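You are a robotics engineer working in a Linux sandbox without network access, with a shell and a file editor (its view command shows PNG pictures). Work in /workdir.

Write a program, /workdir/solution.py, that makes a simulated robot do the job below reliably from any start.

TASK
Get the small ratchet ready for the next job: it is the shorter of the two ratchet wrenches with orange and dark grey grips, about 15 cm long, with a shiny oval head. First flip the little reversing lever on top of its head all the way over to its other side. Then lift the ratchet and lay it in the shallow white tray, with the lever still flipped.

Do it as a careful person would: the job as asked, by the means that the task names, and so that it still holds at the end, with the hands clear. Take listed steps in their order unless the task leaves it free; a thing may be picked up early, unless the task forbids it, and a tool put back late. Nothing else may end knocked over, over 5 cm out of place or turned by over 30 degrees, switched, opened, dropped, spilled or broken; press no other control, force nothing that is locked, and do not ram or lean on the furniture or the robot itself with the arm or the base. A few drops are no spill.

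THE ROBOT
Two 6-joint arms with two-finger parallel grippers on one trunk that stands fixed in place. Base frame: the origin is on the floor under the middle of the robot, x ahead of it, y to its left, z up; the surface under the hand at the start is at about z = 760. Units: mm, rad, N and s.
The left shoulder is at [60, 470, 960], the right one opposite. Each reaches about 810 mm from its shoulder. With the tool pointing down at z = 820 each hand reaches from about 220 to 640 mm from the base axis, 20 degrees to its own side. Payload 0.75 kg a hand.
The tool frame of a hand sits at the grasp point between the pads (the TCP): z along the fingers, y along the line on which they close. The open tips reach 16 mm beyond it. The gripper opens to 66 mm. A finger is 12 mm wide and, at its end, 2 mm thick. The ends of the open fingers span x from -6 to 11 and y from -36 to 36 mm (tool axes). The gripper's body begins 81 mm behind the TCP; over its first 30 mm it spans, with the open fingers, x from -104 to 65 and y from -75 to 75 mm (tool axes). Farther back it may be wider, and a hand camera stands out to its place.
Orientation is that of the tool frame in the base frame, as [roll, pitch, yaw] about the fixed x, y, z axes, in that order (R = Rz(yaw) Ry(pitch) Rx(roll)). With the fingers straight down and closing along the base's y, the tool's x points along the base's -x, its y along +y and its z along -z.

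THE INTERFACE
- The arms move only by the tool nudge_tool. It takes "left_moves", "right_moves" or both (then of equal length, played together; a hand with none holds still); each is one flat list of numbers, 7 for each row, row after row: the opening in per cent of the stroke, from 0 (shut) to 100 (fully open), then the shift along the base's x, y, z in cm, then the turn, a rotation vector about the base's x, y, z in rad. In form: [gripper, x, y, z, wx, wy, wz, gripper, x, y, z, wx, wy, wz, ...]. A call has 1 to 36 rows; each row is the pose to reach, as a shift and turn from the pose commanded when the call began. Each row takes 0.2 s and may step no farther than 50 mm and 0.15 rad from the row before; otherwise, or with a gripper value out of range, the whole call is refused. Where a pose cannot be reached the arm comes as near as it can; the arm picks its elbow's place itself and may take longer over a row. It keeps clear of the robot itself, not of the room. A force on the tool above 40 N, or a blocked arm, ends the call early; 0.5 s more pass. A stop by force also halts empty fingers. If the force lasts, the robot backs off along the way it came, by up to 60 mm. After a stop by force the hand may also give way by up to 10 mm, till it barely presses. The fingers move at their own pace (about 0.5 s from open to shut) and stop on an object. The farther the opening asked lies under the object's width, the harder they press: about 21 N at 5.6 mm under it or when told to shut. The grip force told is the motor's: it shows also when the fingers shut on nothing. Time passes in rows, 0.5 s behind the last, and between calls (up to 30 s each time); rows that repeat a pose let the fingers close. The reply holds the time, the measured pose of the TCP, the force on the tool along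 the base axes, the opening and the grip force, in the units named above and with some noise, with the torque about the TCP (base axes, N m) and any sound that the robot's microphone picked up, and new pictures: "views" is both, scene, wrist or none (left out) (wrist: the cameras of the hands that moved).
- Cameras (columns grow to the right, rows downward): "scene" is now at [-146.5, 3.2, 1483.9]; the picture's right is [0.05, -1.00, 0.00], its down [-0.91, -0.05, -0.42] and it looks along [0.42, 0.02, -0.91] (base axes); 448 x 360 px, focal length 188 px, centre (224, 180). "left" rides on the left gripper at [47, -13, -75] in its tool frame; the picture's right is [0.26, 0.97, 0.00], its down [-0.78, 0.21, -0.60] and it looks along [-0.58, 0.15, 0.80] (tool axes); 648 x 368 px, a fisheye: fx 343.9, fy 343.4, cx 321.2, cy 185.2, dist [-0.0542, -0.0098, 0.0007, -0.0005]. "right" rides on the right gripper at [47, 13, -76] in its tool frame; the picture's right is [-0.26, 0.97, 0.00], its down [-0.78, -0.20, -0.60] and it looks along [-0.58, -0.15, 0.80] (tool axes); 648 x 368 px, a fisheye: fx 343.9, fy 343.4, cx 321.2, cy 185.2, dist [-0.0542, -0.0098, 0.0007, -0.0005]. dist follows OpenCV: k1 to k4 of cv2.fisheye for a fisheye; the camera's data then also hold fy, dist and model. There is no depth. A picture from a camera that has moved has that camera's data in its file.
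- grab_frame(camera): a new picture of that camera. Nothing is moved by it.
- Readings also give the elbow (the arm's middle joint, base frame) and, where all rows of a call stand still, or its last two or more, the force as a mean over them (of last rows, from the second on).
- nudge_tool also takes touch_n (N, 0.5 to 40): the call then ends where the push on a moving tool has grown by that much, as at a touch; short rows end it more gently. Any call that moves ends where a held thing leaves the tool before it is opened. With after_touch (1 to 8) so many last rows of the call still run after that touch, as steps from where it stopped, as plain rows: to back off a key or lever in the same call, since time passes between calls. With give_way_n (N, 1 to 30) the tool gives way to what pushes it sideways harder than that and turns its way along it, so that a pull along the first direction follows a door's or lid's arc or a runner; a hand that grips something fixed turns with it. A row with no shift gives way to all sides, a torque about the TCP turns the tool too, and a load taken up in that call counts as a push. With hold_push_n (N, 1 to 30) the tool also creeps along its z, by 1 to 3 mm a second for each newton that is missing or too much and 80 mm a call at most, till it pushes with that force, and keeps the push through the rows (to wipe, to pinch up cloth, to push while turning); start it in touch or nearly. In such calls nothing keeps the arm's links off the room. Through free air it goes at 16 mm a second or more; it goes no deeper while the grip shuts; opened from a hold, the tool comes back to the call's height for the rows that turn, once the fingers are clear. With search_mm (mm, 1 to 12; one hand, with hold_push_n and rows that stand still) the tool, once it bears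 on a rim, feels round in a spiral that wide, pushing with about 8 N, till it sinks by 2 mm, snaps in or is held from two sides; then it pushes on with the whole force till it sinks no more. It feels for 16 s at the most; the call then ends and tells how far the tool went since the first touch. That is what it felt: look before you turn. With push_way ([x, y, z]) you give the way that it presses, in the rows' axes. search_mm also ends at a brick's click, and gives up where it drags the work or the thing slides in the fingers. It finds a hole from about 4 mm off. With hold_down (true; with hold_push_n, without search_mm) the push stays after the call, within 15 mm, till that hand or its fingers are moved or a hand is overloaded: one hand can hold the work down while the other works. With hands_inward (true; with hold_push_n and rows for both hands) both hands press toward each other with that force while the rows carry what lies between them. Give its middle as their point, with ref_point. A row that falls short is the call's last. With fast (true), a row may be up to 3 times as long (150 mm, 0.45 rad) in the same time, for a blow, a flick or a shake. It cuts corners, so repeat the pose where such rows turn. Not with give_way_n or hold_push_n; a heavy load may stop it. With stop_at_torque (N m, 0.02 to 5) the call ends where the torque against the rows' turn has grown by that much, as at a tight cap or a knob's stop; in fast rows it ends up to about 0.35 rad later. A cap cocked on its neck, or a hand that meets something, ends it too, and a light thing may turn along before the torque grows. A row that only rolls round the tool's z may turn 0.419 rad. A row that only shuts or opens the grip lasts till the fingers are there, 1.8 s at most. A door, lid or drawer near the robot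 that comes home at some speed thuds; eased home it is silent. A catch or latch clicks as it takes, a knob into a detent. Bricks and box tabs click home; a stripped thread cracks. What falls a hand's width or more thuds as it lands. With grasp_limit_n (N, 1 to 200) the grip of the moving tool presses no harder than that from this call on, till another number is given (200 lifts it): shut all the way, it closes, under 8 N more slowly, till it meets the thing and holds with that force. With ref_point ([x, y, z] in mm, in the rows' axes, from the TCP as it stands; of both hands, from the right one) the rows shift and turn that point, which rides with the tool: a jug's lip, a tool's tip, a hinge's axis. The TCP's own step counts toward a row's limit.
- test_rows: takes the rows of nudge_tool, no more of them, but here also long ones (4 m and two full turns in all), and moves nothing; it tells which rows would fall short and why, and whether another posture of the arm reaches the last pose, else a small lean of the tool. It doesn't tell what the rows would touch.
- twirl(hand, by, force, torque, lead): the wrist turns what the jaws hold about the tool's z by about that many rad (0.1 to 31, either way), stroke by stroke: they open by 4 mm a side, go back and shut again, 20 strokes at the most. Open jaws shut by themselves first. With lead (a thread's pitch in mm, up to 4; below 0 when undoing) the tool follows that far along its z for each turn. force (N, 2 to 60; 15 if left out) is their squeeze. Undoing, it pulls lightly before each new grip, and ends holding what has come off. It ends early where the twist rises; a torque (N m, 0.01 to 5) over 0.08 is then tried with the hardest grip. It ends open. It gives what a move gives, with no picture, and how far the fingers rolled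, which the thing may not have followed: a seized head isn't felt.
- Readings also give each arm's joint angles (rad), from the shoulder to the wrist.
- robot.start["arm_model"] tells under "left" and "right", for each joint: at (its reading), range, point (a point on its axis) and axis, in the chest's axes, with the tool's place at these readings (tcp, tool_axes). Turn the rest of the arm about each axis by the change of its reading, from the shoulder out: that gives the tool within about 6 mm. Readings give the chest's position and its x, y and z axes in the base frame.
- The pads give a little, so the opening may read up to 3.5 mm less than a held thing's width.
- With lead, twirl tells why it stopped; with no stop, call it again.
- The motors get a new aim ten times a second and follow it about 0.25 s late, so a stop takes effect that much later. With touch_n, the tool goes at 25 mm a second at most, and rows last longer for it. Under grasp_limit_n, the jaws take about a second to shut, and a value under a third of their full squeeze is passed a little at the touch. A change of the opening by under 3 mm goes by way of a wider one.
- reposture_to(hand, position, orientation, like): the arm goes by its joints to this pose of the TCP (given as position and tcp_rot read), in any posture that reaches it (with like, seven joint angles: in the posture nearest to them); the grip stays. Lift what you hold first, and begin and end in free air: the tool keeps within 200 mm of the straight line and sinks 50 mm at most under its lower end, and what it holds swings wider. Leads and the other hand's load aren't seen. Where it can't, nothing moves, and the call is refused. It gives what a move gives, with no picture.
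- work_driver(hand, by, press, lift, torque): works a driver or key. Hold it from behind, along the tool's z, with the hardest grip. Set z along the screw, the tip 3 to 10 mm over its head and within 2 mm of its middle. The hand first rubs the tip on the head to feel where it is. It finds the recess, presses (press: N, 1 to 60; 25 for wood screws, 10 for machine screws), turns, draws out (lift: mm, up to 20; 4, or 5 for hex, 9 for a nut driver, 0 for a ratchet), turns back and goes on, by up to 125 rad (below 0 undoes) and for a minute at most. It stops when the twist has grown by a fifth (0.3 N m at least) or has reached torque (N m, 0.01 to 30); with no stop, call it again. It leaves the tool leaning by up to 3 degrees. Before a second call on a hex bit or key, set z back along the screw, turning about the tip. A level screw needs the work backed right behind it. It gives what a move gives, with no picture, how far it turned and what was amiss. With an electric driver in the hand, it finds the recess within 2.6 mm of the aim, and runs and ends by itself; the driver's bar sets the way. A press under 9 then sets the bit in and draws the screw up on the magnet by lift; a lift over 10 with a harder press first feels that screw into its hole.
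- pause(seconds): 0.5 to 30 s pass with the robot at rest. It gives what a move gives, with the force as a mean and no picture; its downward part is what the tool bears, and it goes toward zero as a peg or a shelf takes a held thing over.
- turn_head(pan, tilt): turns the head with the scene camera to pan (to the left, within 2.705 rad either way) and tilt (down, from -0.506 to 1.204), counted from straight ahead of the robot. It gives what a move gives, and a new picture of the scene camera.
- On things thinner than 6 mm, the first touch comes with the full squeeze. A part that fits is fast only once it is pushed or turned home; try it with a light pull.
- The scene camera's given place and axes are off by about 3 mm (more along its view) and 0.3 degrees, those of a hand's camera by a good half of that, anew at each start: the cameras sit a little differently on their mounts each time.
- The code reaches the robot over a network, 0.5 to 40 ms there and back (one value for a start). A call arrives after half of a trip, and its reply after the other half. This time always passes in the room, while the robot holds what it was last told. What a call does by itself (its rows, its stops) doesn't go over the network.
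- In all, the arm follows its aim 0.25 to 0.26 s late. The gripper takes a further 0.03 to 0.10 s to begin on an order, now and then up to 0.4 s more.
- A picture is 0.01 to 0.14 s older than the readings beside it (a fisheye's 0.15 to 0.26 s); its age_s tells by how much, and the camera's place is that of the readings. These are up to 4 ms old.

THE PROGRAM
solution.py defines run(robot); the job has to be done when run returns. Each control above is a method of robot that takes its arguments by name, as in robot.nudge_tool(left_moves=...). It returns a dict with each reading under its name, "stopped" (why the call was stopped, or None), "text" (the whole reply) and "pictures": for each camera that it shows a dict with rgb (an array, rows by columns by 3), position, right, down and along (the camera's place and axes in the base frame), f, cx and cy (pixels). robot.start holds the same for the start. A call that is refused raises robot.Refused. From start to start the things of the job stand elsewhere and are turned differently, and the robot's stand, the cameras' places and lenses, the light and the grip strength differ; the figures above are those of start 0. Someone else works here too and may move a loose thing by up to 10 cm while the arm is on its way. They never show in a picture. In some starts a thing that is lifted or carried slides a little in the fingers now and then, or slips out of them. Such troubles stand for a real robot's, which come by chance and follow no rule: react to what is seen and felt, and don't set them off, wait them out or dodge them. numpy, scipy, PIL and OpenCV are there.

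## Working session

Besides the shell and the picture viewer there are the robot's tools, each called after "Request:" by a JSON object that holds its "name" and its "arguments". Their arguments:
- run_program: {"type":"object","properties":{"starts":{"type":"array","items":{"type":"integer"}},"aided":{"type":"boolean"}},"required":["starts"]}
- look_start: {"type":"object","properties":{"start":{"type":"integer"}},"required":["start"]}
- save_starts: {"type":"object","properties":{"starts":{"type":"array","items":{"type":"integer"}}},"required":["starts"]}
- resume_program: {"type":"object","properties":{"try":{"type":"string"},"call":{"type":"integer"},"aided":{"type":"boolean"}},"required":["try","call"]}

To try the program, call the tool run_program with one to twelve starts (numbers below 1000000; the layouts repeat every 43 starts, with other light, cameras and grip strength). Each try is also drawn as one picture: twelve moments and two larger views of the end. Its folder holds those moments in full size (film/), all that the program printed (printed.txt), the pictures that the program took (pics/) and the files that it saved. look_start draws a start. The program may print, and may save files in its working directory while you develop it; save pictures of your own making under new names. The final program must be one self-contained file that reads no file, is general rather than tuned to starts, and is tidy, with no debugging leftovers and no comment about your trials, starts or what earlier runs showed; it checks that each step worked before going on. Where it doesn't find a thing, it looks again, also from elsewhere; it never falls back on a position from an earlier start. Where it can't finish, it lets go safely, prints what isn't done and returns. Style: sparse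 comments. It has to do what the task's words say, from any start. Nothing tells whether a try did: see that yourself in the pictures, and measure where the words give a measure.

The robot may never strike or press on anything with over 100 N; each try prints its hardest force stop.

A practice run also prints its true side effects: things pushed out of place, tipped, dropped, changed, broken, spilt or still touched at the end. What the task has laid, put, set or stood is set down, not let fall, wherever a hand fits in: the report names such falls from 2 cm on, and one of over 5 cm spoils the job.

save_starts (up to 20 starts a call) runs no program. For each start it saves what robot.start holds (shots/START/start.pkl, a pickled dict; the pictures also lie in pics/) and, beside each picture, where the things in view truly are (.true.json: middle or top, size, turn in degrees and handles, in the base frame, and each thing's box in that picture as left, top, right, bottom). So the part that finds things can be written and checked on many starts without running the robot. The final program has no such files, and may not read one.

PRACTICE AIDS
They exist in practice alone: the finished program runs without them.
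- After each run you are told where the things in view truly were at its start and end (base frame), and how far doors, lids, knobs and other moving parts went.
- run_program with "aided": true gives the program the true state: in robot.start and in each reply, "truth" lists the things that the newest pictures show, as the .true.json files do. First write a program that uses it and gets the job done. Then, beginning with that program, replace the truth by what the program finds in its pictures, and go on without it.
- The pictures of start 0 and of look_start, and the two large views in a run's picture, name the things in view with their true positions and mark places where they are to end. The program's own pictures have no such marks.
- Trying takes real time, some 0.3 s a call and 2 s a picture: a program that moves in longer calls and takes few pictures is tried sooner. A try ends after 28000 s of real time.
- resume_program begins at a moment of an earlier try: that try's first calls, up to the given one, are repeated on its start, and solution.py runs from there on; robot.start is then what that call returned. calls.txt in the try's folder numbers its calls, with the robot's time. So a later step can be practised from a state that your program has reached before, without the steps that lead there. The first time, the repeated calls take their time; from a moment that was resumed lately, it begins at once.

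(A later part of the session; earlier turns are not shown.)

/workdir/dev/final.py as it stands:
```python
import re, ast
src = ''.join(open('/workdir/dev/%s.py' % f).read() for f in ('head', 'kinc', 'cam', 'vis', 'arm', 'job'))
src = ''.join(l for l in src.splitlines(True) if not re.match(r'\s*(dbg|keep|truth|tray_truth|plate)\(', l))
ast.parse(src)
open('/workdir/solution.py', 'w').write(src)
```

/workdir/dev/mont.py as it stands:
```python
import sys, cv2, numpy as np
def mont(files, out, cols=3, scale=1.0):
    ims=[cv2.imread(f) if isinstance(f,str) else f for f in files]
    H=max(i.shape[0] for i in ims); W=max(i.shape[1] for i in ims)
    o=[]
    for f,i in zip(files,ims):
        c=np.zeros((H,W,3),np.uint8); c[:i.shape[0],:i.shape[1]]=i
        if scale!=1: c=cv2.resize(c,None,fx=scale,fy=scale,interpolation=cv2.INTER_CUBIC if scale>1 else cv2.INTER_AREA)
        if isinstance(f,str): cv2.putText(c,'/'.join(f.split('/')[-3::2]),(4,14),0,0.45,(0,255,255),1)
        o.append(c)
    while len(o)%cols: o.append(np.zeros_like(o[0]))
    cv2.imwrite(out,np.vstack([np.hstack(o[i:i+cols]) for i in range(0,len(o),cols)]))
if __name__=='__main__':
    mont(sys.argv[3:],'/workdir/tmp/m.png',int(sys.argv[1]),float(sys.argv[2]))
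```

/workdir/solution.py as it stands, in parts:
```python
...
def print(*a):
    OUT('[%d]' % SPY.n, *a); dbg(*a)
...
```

View /workdir/runs/037_start2046/film.png

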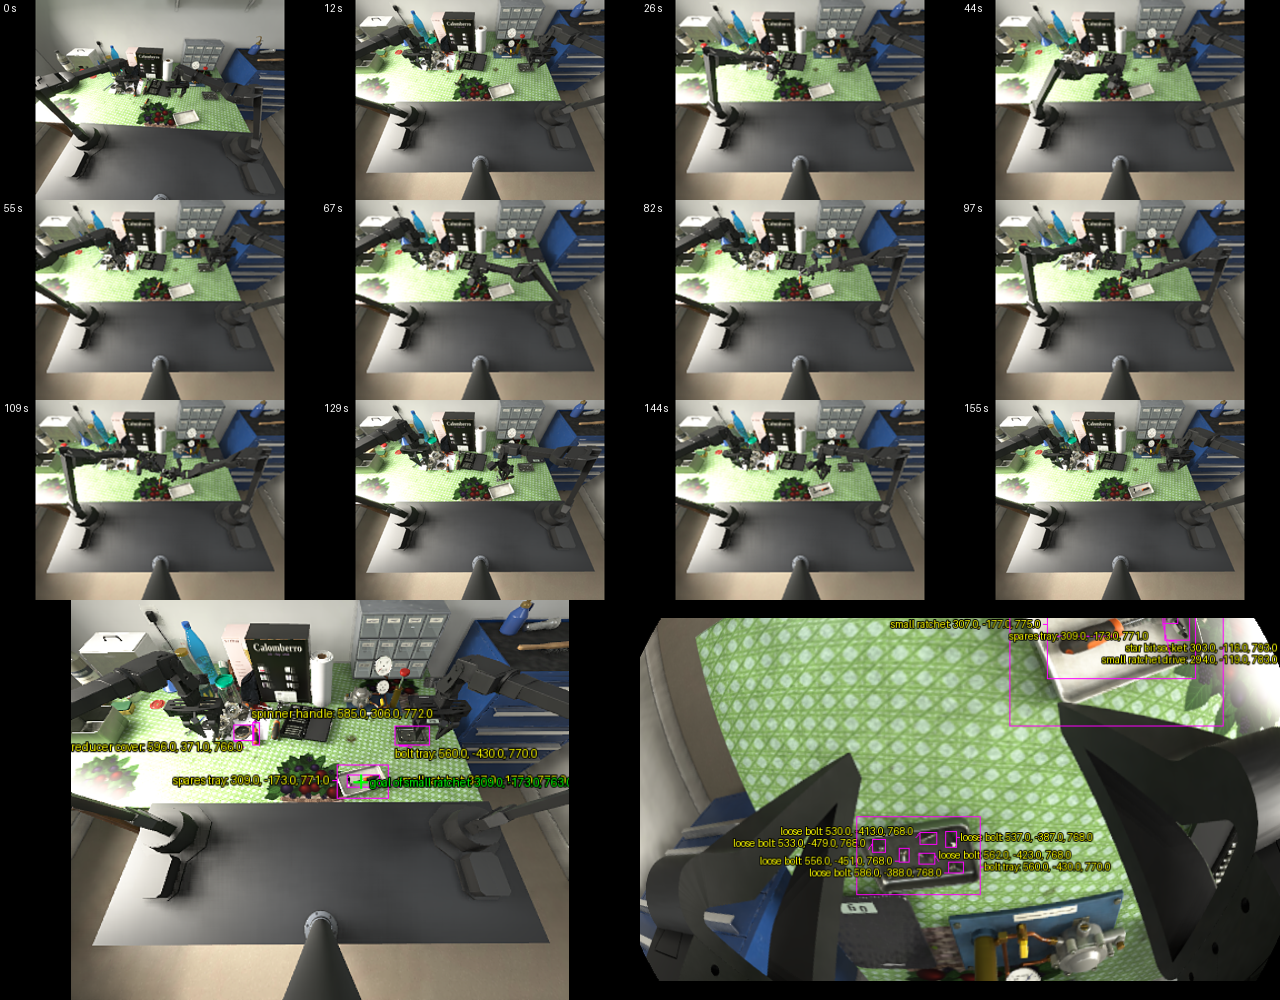

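```bash
cd /workdir/dev; python3 final.py; python3 lint.py; md5sum ../solution.py; wc -l ../solution.py; grep -nE "dbg|truth|keep\(|open\(|pickle" ../solution.py; cp ../solution.py old/solution_038.py; python3 -c "print([s % 43 for s in range(6000, 6012)])"
```

```text
unused constants []
undefined set()
attrs never read {'sounds'}
87c60b0ad76533433922dfd885d9b35e  ../solution.py
1227 ../solution.py
[23, 24, 25, 26, 27, 28, 29, 30, 31, 32, 33, 34]
```

Request:
{"name": "run_program", "arguments": {"starts": [6000,6001,6002,6003,6004,6005,6006,6007,6008,6009,6010,6011]}}

```text
start 6000: the program ran to its end; ended at 103 s after 77 calls; force stops 0; side effects: none; picture: runs/038_start6000/film.png
truly, at the start (base frame, mm): small ratchet middle [347.0, -2.0, 771.0], turned 166.0 degrees; spares tray top [302.0, -174.0, 763.0], turned 88.0 degrees; star bit socket middle [402.0, -26.0, 791.0], turned 166.0 degrees; small ratchet drive middle [404.0, -20.0, 779.0], turned to 0.0 degrees (shut 0.0, open 360.0); spares tray middle [302.0, -174.0, 771.0], turned 88.0 degrees; loose bolt middle [636.0, -438.0, 768.0], turned -86.0 degrees; bolt tray middle [610.0, -480.0, 770.0], turned -88.0 degrees; long spline bit middle [618.0, 79.0, 774.0], turned -102.0 degrees; long spline bit middle [633.0, 75.0, 774.0], turned -102.0 degrees; long hex bit middle [648.0, 73.0, 774.0], turned -102.0 degrees; spinner handle middle [635.0, 256.0, 772.0], turned 100.0 degrees; long hex bit middle [664.0, 69.0, 774.0], turned -102.0 degrees; bit case lid middle [682.0, -48.0, 772.0], turned to 180.0 degrees (shut 0.0, open 180.0); test pump middle [795.0, -420.0, 941.0], slid to -0.0 (shut 0.0, open 55.0); pressure screw middle [792.0, -260.0, 792.0], turned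 to 0.0 degrees (shut 0.0, open 720.0); vent valve middle [794.0, -360.0, 810.0], turned to 0.0 degrees (shut 0.0, open 90.0)
truly, at the end (base frame, mm): small ratchet reverse lever middle [294.0, -141.0, 769.0], turned to 25.0 degrees (shut -25.0, open 25.0); small ratchet middle [299.0, -184.0, 775.0], turned -89.0 degrees; spares tray top [302.0, -174.0, 763.0], turned 88.0 degrees; spares tray middle [302.0, -174.0, 771.0], turned 88.0 degrees; star bit socket middle [312.0, -125.0, 794.0], turned -89.0 degrees; small ratchet drive middle [304.0, -125.0, 783.0], turned to 0.0 degrees (shut 0.0, open 360.0); small ratchet release button middle [294.0, -125.0, 770.0], slid to -0.0 (shut 0.0, open 3.0); loose bolt middle [581.0, -462.0, 768.0], turned -21.0 degrees; spinner handle middle [635.0, 256.0, 772.0], turned 100.0 degrees; worn sealing ring middle [642.0, 322.0, 769.0], turned -90.0 degrees; reducer cover middle [646.0, 321.0, 766.0], turned -90.0 degrees; bolt tray middle [610.0, -480.0, 770.0], turned -88.0 degrees; loose bolt middle [606.0, -501.0, 768.0], turned 111.0 degrees; loose bolt middle [583.0, -529.0, 768.0], turned -33.0 degrees; reducer body middle [647.0, 412.0, 783.0], turned -90.0 degrees; sheet of squared paper middle [702.0, 366.0, 760.0], its own corners [[599.0, 531.0, 760.0], [599.0, 201.0, 760.0], [805.0, 201.0, 760.0], [805.0, 531.0, 760.0]], 100% lying open
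truly, parts that move: small ratchet drive turns from 0 (shut) to 360 (open) degrees: 0 at the start, 0 to 0 on the way, 0 at the end; bit case lid turns from 0 (shut) to 180 (open) degrees: 180 at the start, 180 to 180 on the way, 180 at the end; test pump slides from 0 (shut) to 55 (open) mm: -0 at the start, -0 to -0 on the way, -0 at the end; pressure screw turns from 0 (shut) to 720 (open) degrees: 0 at the start, 0 to 0 on the way, 0 at the end; vent valve turns from 0 (shut) to 90 (open) degrees: 0 at the start, 0 to 0 on the way, 0 at the end; bit case catch turns from 0 (shut) to 25 (open) degrees: -0 at the start, -0 to -0 on the way, -0 at the end; small ratchet reverse lever turns from -25 (shut) to 25 (open) degrees: -25 at the start, -25 to 25 on the way, 25 at the end; small ratchet release button slides from 0 (shut) to 3 (open) mm: -0 at the start, -0 to -0 on the way, -0 at the end

start 6001: the program ran to its end; ended at 132 s after 96 calls; force stops 0; side effects: none; picture: runs/038_start6001/film.png
truly, at the start (base frame, mm): small ratchet middle [477.0, 58.0, 771.0], turned -74.0 degrees; spares tray top [442.0, -135.0, 763.0], turned -45.0 degrees; star bit socket middle [471.0, 118.0, 791.0], turned -74.0 degrees; spares tray middle [442.0, -135.0, 771.0], turned -45.0 degrees; long spline bit middle [618.0, 79.0, 774.0], turned -102.0 degrees; spinner handle middle [635.0, 256.0, 772.0], turned 100.0 degrees; long spline bit middle [633.0, 75.0, 774.0], turned -102.0 degrees; bit case catch middle [656.0, -105.0, 785.0], turned to -0.0 degrees (shut 0.0, open 25.0); long hex bit middle [648.0, 73.0, 774.0], turned -102.0 degrees; long hex bit middle [664.0, 69.0, 774.0], turned -102.0 degrees; bit case lid middle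 [682.0, -48.0, 772.0], turned to 180.0 degrees (shut 0.0, open 180.0); worn sealing ring middle [642.0, 322.0, 769.0], turned -90.0 degrees; big ratchet middle [713.0, 156.0, 778.0], turned 177.0 degrees; reducer cover middle [646.0, 321.0, 766.0], turned -90.0 degrees
truly, at the end (base frame, mm): small ratchet reverse lever middle [473.0, -158.0, 769.0], turned to 25.0 degrees (shut -25.0, open 25.0); small ratchet middle [440.0, -130.0, 775.0], turned 134.0 degrees; spares tray top [439.0, -138.0, 763.0], turned -45.0 degrees; star bit socket middle [471.0, -182.0, 794.0], turned 134.0 degrees; small ratchet release button middle [484.0, -170.0, 770.0], slid to -0.0 (shut 0.0, open 3.0); spares tray middle [439.0, -138.0, 771.0], turned -45.0 degrees; loose bolt middle [587.0, -437.0, 768.0], turned 68.0 degrees; loose bolt middle [581.0, -462.0, 768.0], turned -21.0 degrees; spinner handle middle [635.0, 256.0, 772.0], turned 100.0 degrees; loose bolt middle [612.0, -473.0, 768.0], turned 13.0 degrees; bolt tray middle [610.0, -480.0, 770.0], turned -88.0 degrees; reducer cover middle [646.0, 321.0, 766.0], turned -90.0 degrees; loose bolt middle [636.0, -438.0, 768.0], turned -86.0 degrees; loose bolt middle [583.0, -529.0, 768.0], turned -33.0 degrees; reducer body middle [647.0, 412.0, 783.0], turned -90.0 degrees
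truly, parts that move: bit case catch turns from 0 (shut) to 25 (open) degrees: -0 at the start, -0 to -0 on the way, -0 at the end; bit case lid turns from 0 (shut) to 180 (open) degrees: 180 at the start, 180 to 180 on the way, 180 at the end; small ratchet drive turns from 0 (shut) to 360 (open) degrees: 0 at the start, 0 to 0 on the way, 0 at the end; small ratchet reverse lever turns from -25 (shut) to 25 (open) degrees: -25 at the start, -25 to 25 on the way, 25 at the end; small ratchet release button slides from 0 (shut) to 3 (open) mm: -0 at the start, -0 to -0 on the way, -0 at the end

start 6002: the program ran to its end; ended at 156 s after 110 calls; force stops 0; side effects: none; picture: runs/038_start6002/film.png
truly, at the start (base frame, mm): small ratchet middle [424.0, 179.0, 771.0], turned -19.0 degrees; spares tray top [304.0, -175.0, 763.0], turned 107.0 degrees; star bit socket middle [371.0, 208.0, 791.0], turned -19.0 degrees; spares tray middle [304.0, -175.0, 771.0], turned 107.0 degrees; spinner handle middle [585.0, 306.0, 772.0], turned 100.0 degrees; long spline bit middle [568.0, 129.0, 774.0], turned -102.0 degrees; long spline bit middle [583.0, 125.0, 774.0], turned -102.0 degrees; long hex bit middle [598.0, 123.0, 774.0], turned -102.0 degrees; worn sealing ring middle [592.0, 372.0, 769.0], turned -90.0 degrees; long hex bit middle [614.0, 119.0, 774.0], turned -102.0 degrees; reducer cover middle [596.0, 371.0, 766.0], turned -90.0 degrees; big ratchet middle [663.0, 206.0, 778.0], turned 177.0 degrees; long star bit middle [651.0, 111.0, 774.0], turned -102.0 degrees; small socket middle [667.0, 319.0, 766.0], turned 100.0 degrees; bit case middle [656.0, 116.0, 770.0], turned -102.0 degrees; long star bit middle [668.0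, 108.0, 774.0], turned -102.0 degrees
truly, at the end (base frame, mm): small ratchet reverse lever middle [271.0, -145.0, 778.0], turned to 25.0 degrees (shut -25.0, open 25.0); small ratchet middle [293.0, -184.0, 775.0], turned -71.0 degrees; spares tray top [310.0, -172.0, 763.0], turned 107.0 degrees; spares tray middle [310.0, -172.0, 771.0], turned 107.0 degrees; small ratchet release button middle [267.0, -130.0, 779.0], slid to -0.0 (shut 0.0, open 3.0); star bit socket middle [295.0, -120.0, 773.0], turned -71.0 degrees; loose bolt middle [531.0, -412.0, 768.0], turned -21.0 degrees; loose bolt middle [537.0, -387.0, 768.0], turned 68.0 degrees; spinner handle middle [585.0, 306.0, 772.0], turned 100.0 degrees; loose bolt middle [562.0, -423.0, 768.0], turned 13.0 degrees; loose bolt middle [533.0, -479.0, 768.0], turned -33.0 degrees; loose bolt middle [556.0, -451.0, 768.0], turned 111.0 degrees; bolt tray middle [560.0, -430.0, 770.0], turned -88.0 degrees; loose bolt middle [586.0, -388.0, 768.0], turned -86.0 degrees; loose bolt middle [584.0, -441.0, 768.0], turned -37.0 degrees; reducer cover middle [596.0, 371.0, 766.0], turned -90.0 degrees
truly, parts that move: bit case catch turns from 0 (shut) to 25 (open) degrees: -0 at the start, -0 to -0 on the way, -0 at the end; test pump slides from 0 (shut) to 55 (open) mm: -0 at the start, -0 to -0 on the way, -0 at the end; small ratchet reverse lever turns from -25 (shut) to 25 (open) degrees: -25 at the start, -25 to 25 on the way, 25 at the end; small ratchet drive turns from 0 (shut) to 360 (open) degrees: 0 at the start, 0 to 0 on the way, -0 at the end; bit case lid turns from 0 (shut) to 180 (open) degrees: 180 at the start, 180 to 180 on the way, 180 at the end; small ratchet release button slides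 from 0 (shut) to 3 (open) mm: -0 at the start, -0 to -0 on the way, -0 at the end

start 6003: the program ran to its end; ended at 125 s after 97 calls; force stops 0; side effects: none; picture: runs/038_start6003/film.png
truly, at the start (base frame, mm): small ratchet middle [385.0, 64.0, 771.0], turned 26.0 degrees; spares tray top [352.0, -101.0, 763.0], turned 179.0 degrees; spares tray middle [352.0, -101.0, 771.0], turned 179.0 degrees; star bit socket middle [327.0, 47.0, 791.0], turned 26.0 degrees; small ratchet drive middle [330.0, 42.0, 779.0], turned to 0.0 degrees (shut 0.0, open 360.0); spinner handle middle [635.0, 256.0, 772.0], turned 100.0 degrees; long spline bit middle [618.0, 78.0, 774.0], turned -102.0 degrees; bit case catch middle [656.0, -105.0, 785.0], turned to -0.0 degrees (shut 0.0, open 25.0); long spline bit middle [633.0, 75.0, 774.0], turned -102.0 degrees; long hex bit middle [648.0, 73.0, 774.0], turned -102.0 degrees; bit case lid middle [682.0, -48.0, 772.0], turned to 180.0 degrees (shut 0.0, open 180.0); long hex bit middle [664.0, 69.0, 774.0], turned -102.0 degrees; worn sealing ring middle [642.0, 322.0, 769.0], turned -90.0 degrees; reducer cover middle [646.0, 321.0, 766.0], turned -90.0 degrees; big ratchet middle [713.0, 156.0, 778.0], turned 177.0 degrees
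truly, at the end (base frame, mm): small ratchet reverse lever middle [291.0, -102.0, 770.0], turned to 25.0 degrees (shut -25.0, open 25.0); small ratchet middle [335.0, -101.0, 775.0], turned -5.0 degrees; spares tray top [352.0, -96.0, 763.0], turned 178.0 degrees; small ratchet drive middle [276.0, -89.0, 783.0], turned to -0.0 degrees (shut 0.0, open 360.0); star bit socket middle [277.0, -80.0, 793.0], turned -5.0 degrees; spares tray middle [352.0, -96.0, 771.0], turned 178.0 degrees; loose bolt middle [587.0, -437.0, 768.0], turned 68.0 degrees; loose bolt middle [580.0, -463.0, 768.0], turned -21.0 degrees; spinner handle middle [635.0, 256.0, 772.0], turned 100.0 degrees; loose bolt middle [612.0, -473.0, 768.0], turned 13.0 degrees; bolt tray middle [610.0, -480.0, 770.0], turned -88.0 degrees; loose bolt middle [606.0, -502.0, 768.0], turned 111.0 degrees; loose bolt middle [583.0, -529.0, 768.0], turned -33.0 degrees; reducer cover middle [646.0, 321.0, 766.0], turned -90.0 degrees; reducer body middle [647.0, 412.0, 783.0], turned -90.0 degrees; loose bolt middle [634.0, -491.0, 768.0], turned -37.0 degrees
truly, parts that move: small ratchet drive turns from 0 (shut) to 360 (open) degrees: 0 at the start, 0 to 0 on the way, -0 at the end; bit case catch turns from 0 (shut) to 25 (open) degrees: -0 at the start, -0 to -0 on the way, -0 at the end; bit case lid turns from 0 (shut) to 180 (open) degrees: 180 at the start, 180 to 180 on the way, 180 at the end; small ratchet reverse lever turns from -25 (shut) to 25 (open) degrees: -25 at the start, -25 to 25 on the way, 25 at the end; small ratchet release button slides from 0 (shut) to 3 (open) mm: -0 at the start, -0 to -0 on the way, -0 at the end

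start 6004: the program ran to its end; ended at 141 s after 104 calls; force stops 0; side effects: none; picture: runs/038_start6004/film.png
truly, at the start (base frame, mm): small ratchet middle [435.0, 175.0, 771.0], turned 76.0 degrees; spares tray top [478.0, -125.0, 763.0], turned -28.0 degrees; spares tray middle [478.0, -125.0, 771.0], turned -28.0 degrees; star bit socket middle [411.0, 120.0, 791.0], turned 76.0 degrees; small ratchet drive middle [417.0, 118.0, 779.0], turned to 0.0 degrees (shut 0.0, open 360.0); bit case catch middle [656.0, -55.0, 785.0], turned to -0.0 degrees (shut 0.0, open 25.0); spinner handle middle [635.0, 306.0, 772.0], turned 100.0 degrees; bit case lid middle [682.0, 2.0, 772.0], turned to 180.0 degrees (shut 0.0, open 180.0); long spline bit middle [618.0, 128.0, 774.0], turned -102.0 degrees; long spline bit middle [633.0, 125.0, 774.0], turned -102.0 degrees; long hex bit middle [648.0, 123.0, 774.0], turned -102.0 degrees; long hex bit middle [664.0, 119.0, 774.0], turned -102.0 degrees; worn sealing ring middle [642.0, 372.0, 769.0], turned -90.0 degrees; reducer cover middle [646.0, 371.0, 766.0], turned -90.0 degrees; big ratchet middle [713.0, 206.0, 778.0], turned 177.0 degrees; bolt tray middle [610.0, -430.0, 770.0], turned -88.0 degrees
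truly, at the end (base frame, mm): small ratchet reverse lever middle [516.0, -136.0, 769.0], turned to 25.0 degrees (shut -25.0, open 25.0); small ratchet middle [476.0, -120.0, 775.0], turned 152.0 degrees; spares tray top [476.0, -128.0, 763.0], turned -28.0 degrees; star bit socket middle [521.0, -160.0, 794.0], turned 152.0 degrees; spares tray middle [476.0, -128.0, 771.0], turned -28.0 degrees; loose bolt middle [587.0, -387.0, 768.0], turned 68.0 degrees; small ratchet release button middle [530.0, -144.0, 770.0], slid to -0.0 (shut 0.0, open 3.0); spinner handle middle [635.0, 306.0, 772.0], turned 100.0 degrees; loose bolt middle [606.0, -452.0, 768.0], turned 111.0 degrees; bolt tray middle [610.0, -430.0, 770.0], turned -88.0 degrees; loose bolt middle [636.0, -388.0, 768.0], turned -86.0 degrees; reducer cover middle [646.0, 371.0, 766.0], turned -90.0 degrees; reducer body middle [647.0, 462.0, 783.0], turned -90.0 degrees
truly, parts that move: small ratchet drive turns from 0 (shut) to 360 (open) degrees: 0 at the start, 0 to 0 on the way, 0 at the end; bit case catch turns from 0 (shut) to 25 (open) degrees: -0 at the start, -0 to -0 on the way, -0 at the end; bit case lid turns from 0 (shut) to 180 (open) degrees: 180 at the start, 180 to 180 on the way, 180 at the end; small ratchet reverse lever turns from -25 (shut) to 25 (open) degrees: -25 at the start, -25 to 25 on the way, 25 at the end; small ratchet release button slides from 0 (shut) to 3 (open) mm: -0 at the start, -0 to -0 on the way, -0 at the end; pressure screw turns from 0 (shut) to 720 (open) degrees: 0 at the start, 0 to 0 on the way, 0 at the end; vent valve turns from 0 (shut) to 90 (open) degrees: 0 at the start, 0 to 0 on the way, 0 at the end

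start 6005: the program ran to its end; ended at 139 s after 100 calls; force stops 0; side effects: none; picture: runs/038_start6005/film.png
truly, at the start (base frame, mm): small ratchet middle [428.0, 120.0, 771.0], turned 112.0 degrees; spares tray top [408.0, -118.0, 763.0], turned -33.0 degrees; star bit socket middle [441.0, 61.0, 791.0], turned 112.0 degrees; spinner handle middle [635.0, 256.0, 772.0], turned 100.0 degrees; long spline bit middle [618.0, 78.0, 774.0], turned -102.0 degrees; spares tray middle [408.0, -118.0, 771.0], turned -33.0 degrees; long spline bit middle [633.0, 75.0, 774.0], turned -102.0 degrees; long hex bit middle [648.0, 73.0, 774.0], turned -102.0 degrees; long hex bit middle [664.0, 69.0, 774.0], turned -102.0 degrees; worn sealing ring middle [642.0, 322.0, 769.0], turned -90.0 degrees; reducer cover middle [646.0, 321.0, 766.0], turned -90.0 degrees; big ratchet middle [713.0, 156.0, 778.0], turned 177.0 degrees; long star bit middle [701.0, 61.0, 774.0], turned -102.0 degrees; bit case middle [707.0, 66.0, 770.0], turned -102.0 degrees; long star bit middle [718.0, 58.0, 774.0], turned -102.0 degrees; small socket middle [717.0, 269.0, 766.0], turned 100.0 degrees
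truly, at the end (base frame, mm): small ratchet reverse lever middle [434.0, -131.0, 769.0], turned to 25.0 degrees (shut -25.0, open 25.0); small ratchet middle [394.0, -113.0, 775.0], turned 149.0 degrees; spares tray top [407.0, -120.0, 763.0], turned -33.0 degrees; star bit socket middle [438.0, -155.0, 794.0], turned 149.0 degrees; small ratchet release button middle [447.0, -139.0, 770.0], slid to -0.0 (shut 0.0, open 3.0); spares tray middle [407.0, -120.0, 771.0], turned -33.0 degrees; loose bolt middle [587.0, -437.0, 768.0], turned 68.0 degrees; loose bolt middle [580.0, -463.0, 768.0], turned -21.0 degrees; spinner handle middle [635.0, 256.0, 772.0], turned 100.0 degrees; bolt tray middle [610.0, -480.0, 770.0], turned -88.0 degrees; loose bolt middle [606.0, -502.0, 768.0], turned 111.0 degrees; loose bolt middle [583.0, -529.0, 768.0], turned -33.0 degrees; loose bolt middle [636.0, -438.0, 768.0], turned -86.0 degrees; reducer cover middle [646.0, 321.0, 766.0], turned -90.0 degrees; reducer body middle [647.0, 412.0, 783.0], turned -90.0 degrees
truly, parts that move: bit case catch turns from 0 (shut) to 25 (open) degrees: -0 at the start, -0 to -0 on the way, -0 at the end; small ratchet drive turns from 0 (shut) to 360 (open) degrees: 0 at the start, 0 to 0 on the way, -0 at the end; bit case lid turns from 0 (shut) to 180 (open) degrees: 180 at the start, 180 to 180 on the way, 180 at the end; small ratchet reverse lever turns from -25 (shut) to 25 (open) degrees: -25 at the start, -25 to 25 on the way, 25 at the end; small ratchet release button slides from 0 (shut) to 3 (open) mm: -0 at the start, -0 to -0 on the way, -0 at the end

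start 6006: the program ran to its end; ended at 142 s after 106 calls; force stops 0; side effects: none; picture: runs/038_start6006/film.png
truly, at the start (base frame, mm): small ratchet middle [485.0, 25.0, 771.0], turned -172.0 degrees; spares tray top [470.0, -187.0, 763.0], turned -161.0 degrees; spares tray middle [470.0, -187.0, 771.0], turned -161.0 degrees; star bit socket middle [545.0, 22.0, 791.0], turned -172.0 degrees; bit case catch middle [656.0, -105.0, 785.0], turned to -0.0 degrees (shut 0.0, open 25.0); long spline bit middle [618.0, 78.0, 774.0], turned -102.0 degrees; long spline bit middle [633.0, 75.0, 774.0], turned -102.0 degrees; bit case lid middle [682.0, -48.0, 772.0], turned to 180.0 degrees (shut 0.0, open 180.0); long hex bit middle [648.0, 73.0, 774.0], turned -102.0 degrees; spinner handle middle [635.0, 256.0, 772.0], turned 100.0 degrees; long hex bit middle [664.0, 69.0, 774.0], turned -102.0 degrees; long star bit middle [701.0, 61.0, 774.0], turned -102.0 degrees; big ratchet middle [713.0, 156.0, 778.0], turned 177.0 degrees; bit case middle [707.0, 66.0, 770.0], turned -102.0 degrees; long star bit middle [718.0, 58.0, 774.0], turned -102.0 degrees; bolt tray middle [610.0, -480.0, 770.0], turned -88.0 degrees
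truly, at the end (base frame, mm): small ratchet reverse lever middle [505.0, -161.0, 770.0], turned to 25.0 degrees (shut -25.0, open 25.0); small ratchet middle [467.0, -183.0, 775.0], turned -157.0 degrees; spares tray top [472.0, -191.0, 763.0], turned -161.0 degrees; spares tray middle [472.0, -191.0, 771.0], turned -161.0 degrees; star bit socket middle [527.0, -175.0, 793.0], turned -157.0 degrees; small ratchet release button middle [520.0, -155.0, 772.0], slid to -0.0 (shut 0.0, open 3.0); loose bolt middle [587.0, -437.0, 768.0], turned 68.0 degrees; loose bolt middle [580.0, -463.0, 768.0], turned -21.0 degrees; spinner handle middle [635.0, 256.0, 772.0], turned 100.0 degrees; loose bolt middle [612.0, -473.0, 768.0], turned 13.0 degrees; reducer cover middle [646.0, 321.0, 766.0], turned -90.0 degrees; bolt tray middle [610.0, -480.0, 770.0], turned -88.0 degrees; loose bolt middle [606.0, -502.0, 768.0], turned 111.0 degrees; loose bolt middle [583.0, -529.0, 768.0], turned -33.0 degrees; loose bolt middle [636.0, -438.0, 768.0], turned -86.0 degrees; reducer body middle [647.0, 412.0, 783.0], turned -90.0 degrees
truly, parts that move: bit case catch turns from 0 (shut) to 25 (open) degrees: -0 at the start, -0 to -0 on the way, -0 at the end; bit case lid turns from 0 (shut) to 180 (open) degrees: 180 at the start, 180 to 180 on the way, 180 at the end; small ratchet drive turns from 0 (shut) to 360 (open) degrees: 0 at the start, 0 to 0 on the way, -0 at the end; small ratchet reverse lever turns from -25 (shut) to 25 (open) degrees: -25 at the start, -25 to 25 on the way, 25 at the end; small ratchet release button slides from 0 (shut) to 3 (open) mm: -0 at the start, -0 to -0 on the way, -0 at the end

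start 6007: the program ran to its end; ended at 132 s after 99 calls; force stops 0; side effects: none; picture: runs/038_start6007/film.png
truly, at the start (base frame, mm): small ratchet reverse lever middle [342.0, 161.0, 764.0], turned to -25.0 degrees (shut -25.0, open 25.0); small ratchet middle [300.0, 174.0, 771.0], turned 158.0 degrees; spares tray top [371.0, -163.0, 763.0], turned -172.0 degrees; spinner handle middle [635.0, 356.0, 772.0], turned 100.0 degrees; star bit socket middle [351.0, 141.0, 791.0], turned 158.0 degrees; small ratchet drive middle [353.0, 147.0, 779.0], turned to 0.0 degrees (shut 0.0, open 360.0); worn sealing ring middle [642.0, 422.0, 769.0], turned -90.0 degrees; reducer cover middle [646.0, 421.0, 766.0], turned -90.0 degrees; big ratchet middle [713.0, 256.0, 778.0], turned 177.0 degrees; spares tray middle [371.0, -163.0, 771.0], turned -172.0 degrees; small socket middle [717.0, 369.0, 766.0], turned 100.0 degrees; reducer body middle [647.0, 512.0, 783.0], turned -90.0 degrees; bit case middle [706.0, 166.0, 770.0], turned -102.0 degrees; long star bit middle [718.0, 158.0, 774.0], turned -102.0 degrees; sheet of squared paper middle [702.0, 466.0, 760.0], its own corners [[599.0, 631.0, 760.0], [599.0, 301.0, 760.0], [805.0, 301.0, 760.0], [805.0, 631.0, 760.0]], 100% lying open; short hex bit middle [744.0, 175.0, 774.0], turned -102.0 degrees
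truly, at the end (base frame, mm): small ratchet reverse lever middle [411.0, -137.0, 778.0], turned to 25.0 degrees (shut -25.0, open 25.0); small ratchet middle [369.0, -153.0, 775.0], turned -170.0 degrees; spares tray top [374.0, -167.0, 763.0], turned -173.0 degrees; spares tray middle [374.0, -167.0, 771.0], turned -173.0 degrees; star bit socket middle [432.0, -164.0, 773.0], turned -170.0 degrees; small ratchet release button middle [426.0, -136.0, 779.0], slid to -0.0 (shut 0.0, open 3.0); loose bolt middle [581.0, -362.0, 768.0], turned -21.0 degrees; loose bolt middle [587.0, -337.0, 768.0], turned 68.0 degrees; loose bolt middle [583.0, -429.0, 768.0], turned -33.0 degrees; spinner handle middle [635.0, 356.0, 772.0], turned 100.0 degrees; bolt tray middle [610.0, -380.0, 770.0], turned -88.0 degrees; loose bolt middle [636.0, -338.0, 768.0], turned -86.0 degrees; long spline bit middle [618.0, 179.0, 774.0], turned -102.0 degrees; reducer cover middle [646.0, 421.0, 766.0], turned -90.0 degrees; long spline bit middle [633.0, 175.0, 774.0], turned -102.0 degrees; reducer body middle [647.0, 512.0, 783.0], turned -90.0 degrees
truly, parts that move: small ratchet reverse lever turns from -25 (shut) to 25 (open) degrees: -25 at the start, -25 to 25 on the way, 25 at the end; small ratchet drive turns from 0 (shut) to 360 (open) degrees: 0 at the start, 0 to 0 on the way, -0 at the end; bit case catch turns from 0 (shut) to 25 (open) degrees: -0 at the start, -0 to -0 on the way, -0 at the end; bit case lid turns from 0 (shut) to 180 (open) degrees: 180 at the start, 180 to 180 on the way, 180 at the end; small ratchet release button slides from 0 (shut) to 3 (open) mm: -0 at the start, -0 to -0 on the way, -0 at the end; test pump slides from 0 (shut) to 55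 (open) mm: -0 at the start, -0 to -0 on the way, -0 at the end; pressure screw turns from 0 (shut) to 720 (open) degrees: 0 at the start, 0 to 0 on the way, 0 at the end

start 6008: the program ran to its end; ended at 147 s after 101 calls; force stops 0; side effects: none; picture: runs/038_start6008/film.png
truly, at the start (base frame, mm): small ratchet middle [434.0, 144.0, 771.0], turned -7.0 degrees; spares tray top [396.0, -190.0, 763.0], turned -136.0 degrees; star bit socket middle [376.0, 162.0, 791.0], turned -7.0 degrees; spares tray middle [396.0, -190.0, 771.0], turned -136.0 degrees; long spline bit middle [668.0, 128.0, 774.0], turned -102.0 degrees; spinner handle middle [685.0, 306.0, 772.0], turned 100.0 degrees; long spline bit middle [683.0, 125.0, 774.0], turned -102.0 degrees; long hex bit middle [698.0, 123.0, 774.0], turned -102.0 degrees; long hex bit middle [714.0, 119.0, 774.0], turned -102.0 degrees; worn sealing ring middle [692.0, 372.0, 769.0], turned -90.0 degrees; big ratchet middle [763.0, 206.0, 778.0], turned 177.0 degrees; reducer cover middle [696.0, 371.0, 766.0], turned -90.0 degrees; long star bit middle [751.0, 111.0, 774.0], turned -102.0 degrees; bit case middle [757.0, 116.0, 770.0], turned -102.0 degrees; long star bit middle [768.0, 108.0, 774.0], turned -102.0 degrees; bit case lid middle [732.0, 2.0, 772.0], turned to 180.0 degrees (shut 0.0, open 180.0)
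truly, at the end (base frame, mm): small ratchet reverse lever middle [412.0, -151.0, 770.0], turned to 25.0 degrees (shut -25.0, open 25.0); small ratchet middle [385.0, -185.0, 775.0], turned -136.0 degrees; spares tray top [397.0, -191.0, 763.0], turned -136.0 degrees; spares tray middle [397.0, -191.0, 771.0], turned -136.0 degrees; star bit socket middle [438.0, -156.0, 793.0], turned -136.0 degrees; small ratchet release button middle [424.0, -140.0, 772.0], slid to -0.0 (shut 0.0, open 3.0); loose bolt middle [630.0, -413.0, 768.0], turned -21.0 degrees; spinner handle middle [685.0, 306.0, 772.0], turned 100.0 degrees; loose bolt middle [633.0, -479.0, 768.0], turned -33.0 degrees; bolt tray middle [660.0, -430.0, 770.0], turned -88.0 degrees; reducer cover middle [696.0, 371.0, 766.0], turned -90.0 degrees
truly, parts that move: bit case lid turns from 0 (shut) to 180 (open) degrees: 180 at the start, 180 to 180 on the way, 180 at the end; small ratchet reverse lever turns from -25 (shut) to 25 (open) degrees: -25 at the start, -25 to 25 on the way, 25 at the end; small ratchet drive turns from 0 (shut) to 360 (open) degrees: 0 at the start, 0 to 0 on the way, -0 at the end; bit case catch turns from 0 (shut) to 25 (open) degrees: -0 at the start, -0 to -0 on the way, -0 at the end; small ratchet release button slides from 0 (shut) to 3 (open) mm: -0 at the start, -0 to -0 on the way, -0 at the end

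start 6009: the program ran to its end; ended at 136 s after 100 calls; force stops 0; side effects: none; picture: runs/038_start6009/film.png
truly, at the start (base frame, mm): small ratchet middle [352.0, 83.0, 771.0], turned 150.0 degrees; spares tray top [311.0, -163.0, 763.0], turned -151.0 degrees; star bit socket middle [398.0, 44.0, 791.0], turned 150.0 degrees; small ratchet drive middle [401.0, 50.0, 779.0], turned to 0.0 degrees (shut 0.0, open 360.0); spares tray middle [311.0, -163.0, 771.0], turned -151.0 degrees; spinner handle middle [585.0, 206.0, 772.0], turned 100.0 degrees; long spline bit middle [568.0, 29.0, 774.0], turned -102.0 degrees; long spline bit middle [583.0, 25.0, 774.0], turned -102.0 degrees; long hex bit middle [598.0, 23.0, 774.0], turned -102.0 degrees; long hex bit middle [614.0, 19.0, 774.0], turned -102.0 degrees; worn sealing ring middle [592.0, 272.0, 769.0], turned -90.0 degrees; reducer cover middle [596.0, 271.0, 766.0], turned -90.0 degrees; big ratchet middle [663.0, 106.0, 778.0], turned 177.0 degrees; long star bit middle [651.0, 11.0, 774.0], turned -102.0 degrees; bit case middle [656.0, 16.0, 770.0], turned -102.0 degrees; small socket middle [667.0, 219.0, 766.0], turned 100.0 degrees
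truly, at the end (base frame, mm): small ratchet reverse lever middle [337.0, -126.0, 769.0], turned to 25.0 degrees (shut -25.0, open 25.0); small ratchet middle [303.0, -153.0, 775.0], turned -148.0 degrees; spares tray top [315.0, -164.0, 763.0], turned -151.0 degrees; star bit socket middle [360.0, -134.0, 794.0], turned -148.0 degrees; spares tray middle [315.0, -164.0, 771.0], turned -151.0 degrees; small ratchet drive middle [356.0, -127.0, 783.0], turned to -0.0 degrees (shut 0.0, open 360.0); small ratchet release button middle [351.0, -118.0, 770.0], slid to -0.0 (shut 0.0, open 3.0); loose bolt middle [537.0, -487.0, 768.0], turned 68.0 degrees; loose bolt middle [531.0, -512.0, 768.0], turned -21.0 degrees; spinner handle middle [585.0, 206.0, 772.0], turned 100.0 degrees; reducer body middle [597.0, 362.0, 783.0], turned -90.0 degrees; reducer cover middle [596.0, 271.0, 766.0], turned -90.0 degrees; loose bolt middle [562.0, -523.0, 768.0], turned 13.0 degrees; loose bolt middle [586.0, -488.0, 768.0], turned -86.0 degrees; bolt tray middle [560.0, -530.0, 770.0], turned -88.0 degrees; loose bolt middle [556.0, -551.0, 768.0], turned 111.0 degrees
truly, parts that move: small ratchet drive turns from 0 (shut) to 360 (open) degrees: 0 at the start, 0 to 0 on the way, -0 at the end; bit case catch turns from 0 (shut) to 25 (open) degrees: -0 at the start, -0 to -0 on the way, -0 at the end; bit case lid turns from 0 (shut) to 180 (open) degrees: 180 at the start, 180 to 180 on the way, 180 at the end; test pump slides from 0 (shut) to 55 (open) mm: -0 at the start, -0 to -0 on the way, -0 at the end; small ratchet reverse lever turns from -25 (shut) to 25 (open) degrees: -25 at the start, -25 to 25 on the way, 25 at the end; small ratchet release button slides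 from 0 (shut) to 3 (open) mm: -0 at the start, -0 to -0 on the way, -0 at the end

start 6010: the program ran to its end; ended at 137 s after 97 calls; force stops 0; side effects: none; picture: runs/038_start6010/film.png
truly, at the start (base frame, mm): small ratchet middle [399.0, -10.0, 771.0], turned 29.0 degrees; spares tray top [471.0, -187.0, 763.0], turned -149.0 degrees; star bit socket middle [342.0, -29.0, 791.0], turned 29.0 degrees; small ratchet drive middle [345.0, -35.0, 779.0], turned to 0.0 degrees (shut 0.0, open 360.0); spares tray middle [471.0, -187.0, 771.0], turned -149.0 degrees; loose bolt middle [537.0, -337.0, 768.0], turned 68.0 degrees; loose bolt middle [530.0, -363.0, 768.0], turned -21.0 degrees; long spline bit middle [568.0, 178.0, 774.0], turned -102.0 degrees; loose bolt middle [562.0, -373.0, 768.0], turned 13.0 degrees; loose bolt middle [586.0, -338.0, 768.0], turned -86.0 degrees; bolt tray middle [560.0, -380.0, 770.0], turned -88.0 degrees; loose bolt middle [556.0, -401.0, 768.0], turned 111.0 degrees; bit case catch middle [606.0, -5.0, 785.0], turned to -0.0 degrees (shut 0.0, open 25.0); long spline bit middle [583.0, 175.0, 774.0], turned -102.0 degrees; loose bolt middle [533.0, -429.0, 768.0], turned -33.0 degrees; long hex bit middle [598.0, 173.0, 774.0], turned -102.0 degrees
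truly, at the end (base frame, mm): small ratchet reverse lever middle [500.0, -154.0, 770.0], turned to 25.0 degrees (shut -25.0, open 25.0); small ratchet middle [465.0, -181.0, 775.0], turned -150.0 degrees; spares tray top [474.0, -189.0, 763.0], turned -149.0 degrees; loose bolt middle [530.0, -363.0, 768.0], turned -21.0 degrees; spares tray middle [474.0, -189.0, 771.0], turned -149.0 degrees; loose bolt middle [537.0, -337.0, 768.0], turned 68.0 degrees; loose bolt middle [533.0, -429.0, 768.0], turned -33.0 degrees; star bit socket middle [524.0, -165.0, 793.0], turned -150.0 degrees; loose bolt middle [556.0, -401.0, 768.0], turned 111.0 degrees; loose bolt middle [562.0, -373.0, 768.0], turned 13.0 degrees; spinner handle middle [585.0, 356.0, 772.0], turned 100.0 degrees; bolt tray middle [560.0, -380.0, 770.0], turned -88.0 degrees; loose bolt middle [586.0, -338.0, 768.0], turned -86.0 degrees; small ratchet release button middle [513.0, -146.0, 772.0], slid to -0.0 (shut 0.0, open 3.0); loose bolt middle [584.0, -431.0, 768.0], turned 115.0 degrees; reducer cover middle [596.0, 421.0, 766.0], turned -90.0 degrees
truly, parts that move: small ratchet drive turns from 0 (shut) to 360 (open) degrees: 0 at the start, 0 to 0 on the way, 0 at the end; bit case catch turns from 0 (shut) to 25 (open) degrees: -0 at the start, -0 to -0 on the way, -0 at the end; bit case lid turns from 0 (shut) to 180 (open) degrees: 180 at the start, 180 to 180 on the way, 180 at the end; small ratchet reverse lever turns from -25 (shut) to 25 (open) degrees: -25 at the start, -25 to 25 on the way, 25 at the end; small ratchet release button slides from 0 (shut) to 3 (open) mm: -0 at the start, -0 to -0 on the way, -0 at the end; test pump slides from 0 (shut) to 55 (open) mm: -0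 at the start, -0 to -0 on the way, -0 at the end; filter plug turns from 0 (shut) to 720 (open) degrees: 0 at the start, 0 to 0 on the way, 0 at the end

start 6011: the program ran to its end; ended at 139 s after 104 calls; force stops 0; side effects: none; picture: runs/038_start6011/film.png
truly, at the start (base frame, mm): small ratchet middle [437.0, 80.0, 771.0], turned -97.0 degrees; spares tray top [344.0, -193.0, 763.0], turned 30.0 degrees; spares tray middle [344.0, -193.0, 771.0], turned 30.0 degrees; star bit socket middle [455.0, 138.0, 791.0], turned -97.0 degrees; small ratchet drive middle [449.0, 139.0, 779.0], turned to 0.0 degrees (shut 0.0, open 360.0); bit case catch middle [656.0, -55.0, 785.0], turned to -0.0 degrees (shut 0.0, open 25.0); loose bolt middle [587.0, -387.0, 768.0], turned 68.0 degrees; long spline bit middle [618.0, 128.0, 774.0], turned -102.0 degrees; long spline bit middle [633.0, 125.0, 774.0], turned -102.0 degrees; loose bolt middle [636.0, -388.0, 768.0], turned -86.0 degrees; spinner handle middle [635.0, 306.0, 772.0], turned 100.0 degrees; long hex bit middle [648.0, 123.0, 774.0], turned -102.0 degrees; bolt tray middle [610.0, -430.0, 770.0], turned -88.0 degrees; bit case lid middle [682.0, 2.0, 772.0], turned to 180.0 degrees (shut 0.0, open 180.0); long hex bit middle [664.0, 119.0, 774.0], turned -102.0 degrees
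truly, at the end (base frame, mm): small ratchet reverse lever middle [383.0, -157.0, 769.0], turned to 25.0 degrees (shut -25.0, open 25.0); small ratchet middle [346.0, -180.0, 775.0], turned -155.0 degrees; spares tray top [346.0, -196.0, 763.0], turned 30.0 degrees; spares tray middle [346.0, -196.0, 771.0], turned 30.0 degrees; star bit socket middle [405.0, -167.0, 794.0], turned -155.0 degrees; small ratchet release button middle [398.0, -151.0, 770.0], slid to -0.0 (shut 0.0, open 3.0); loose bolt middle [580.0, -413.0, 768.0], turned -21.0 degrees; loose bolt middle [587.0, -387.0, 768.0], turned 68.0 degrees; spinner handle middle [635.0, 306.0, 772.0], turned 100.0 degrees; loose bolt middle [612.0, -423.0, 768.0], turned 13.0 degrees; bolt tray middle [610.0, -430.0, 770.0], turned -88.0 degrees; worn sealing ring middle [642.0, 372.0, 769.0], turned -90.0 degrees; reducer cover middle [646.0, 371.0, 766.0], turned -90.0 degrees; reducer body middle [647.0, 462.0, 783.0], turned -90.0 degrees; long spline bit middle [618.0, 128.0, 774.0], turned -102.0 degrees; long spline bit middle [633.0, 125.0, 774.0], turned -102.0 degrees
truly, parts that move: small ratchet drive turns from 0 (shut) to 360 (open) degrees: 0 at the start, 0 to 0 on the way, -0 at the end; bit case catch turns from 0 (shut) to 25 (open) degrees: -0 at the start, -0 to -0 on the way, -0 at the end; bit case lid turns from 0 (shut) to 180 (open) degrees: 180 at the start, 180 to 180 on the way, 180 at the end; small ratchet reverse lever turns from -25 (shut) to 25 (open) degrees: -25 at the start, -25 to 25 on the way, 25 at the end; small ratchet release button slides from 0 (shut) to 3 (open) mm: -0 at the start, -0 to -0 on the way, -0 at the end
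```

```bash
cd /workdir/dev; cat /workdir/runs/038_*/printed.txt | head; F=""; for d in /workdir/runs/038_*; do F="$F $(ls $d/pics/*t.png | tail -1)"; done; python3 mont.py 4 0.7 $F
```

```text
(no output)
```

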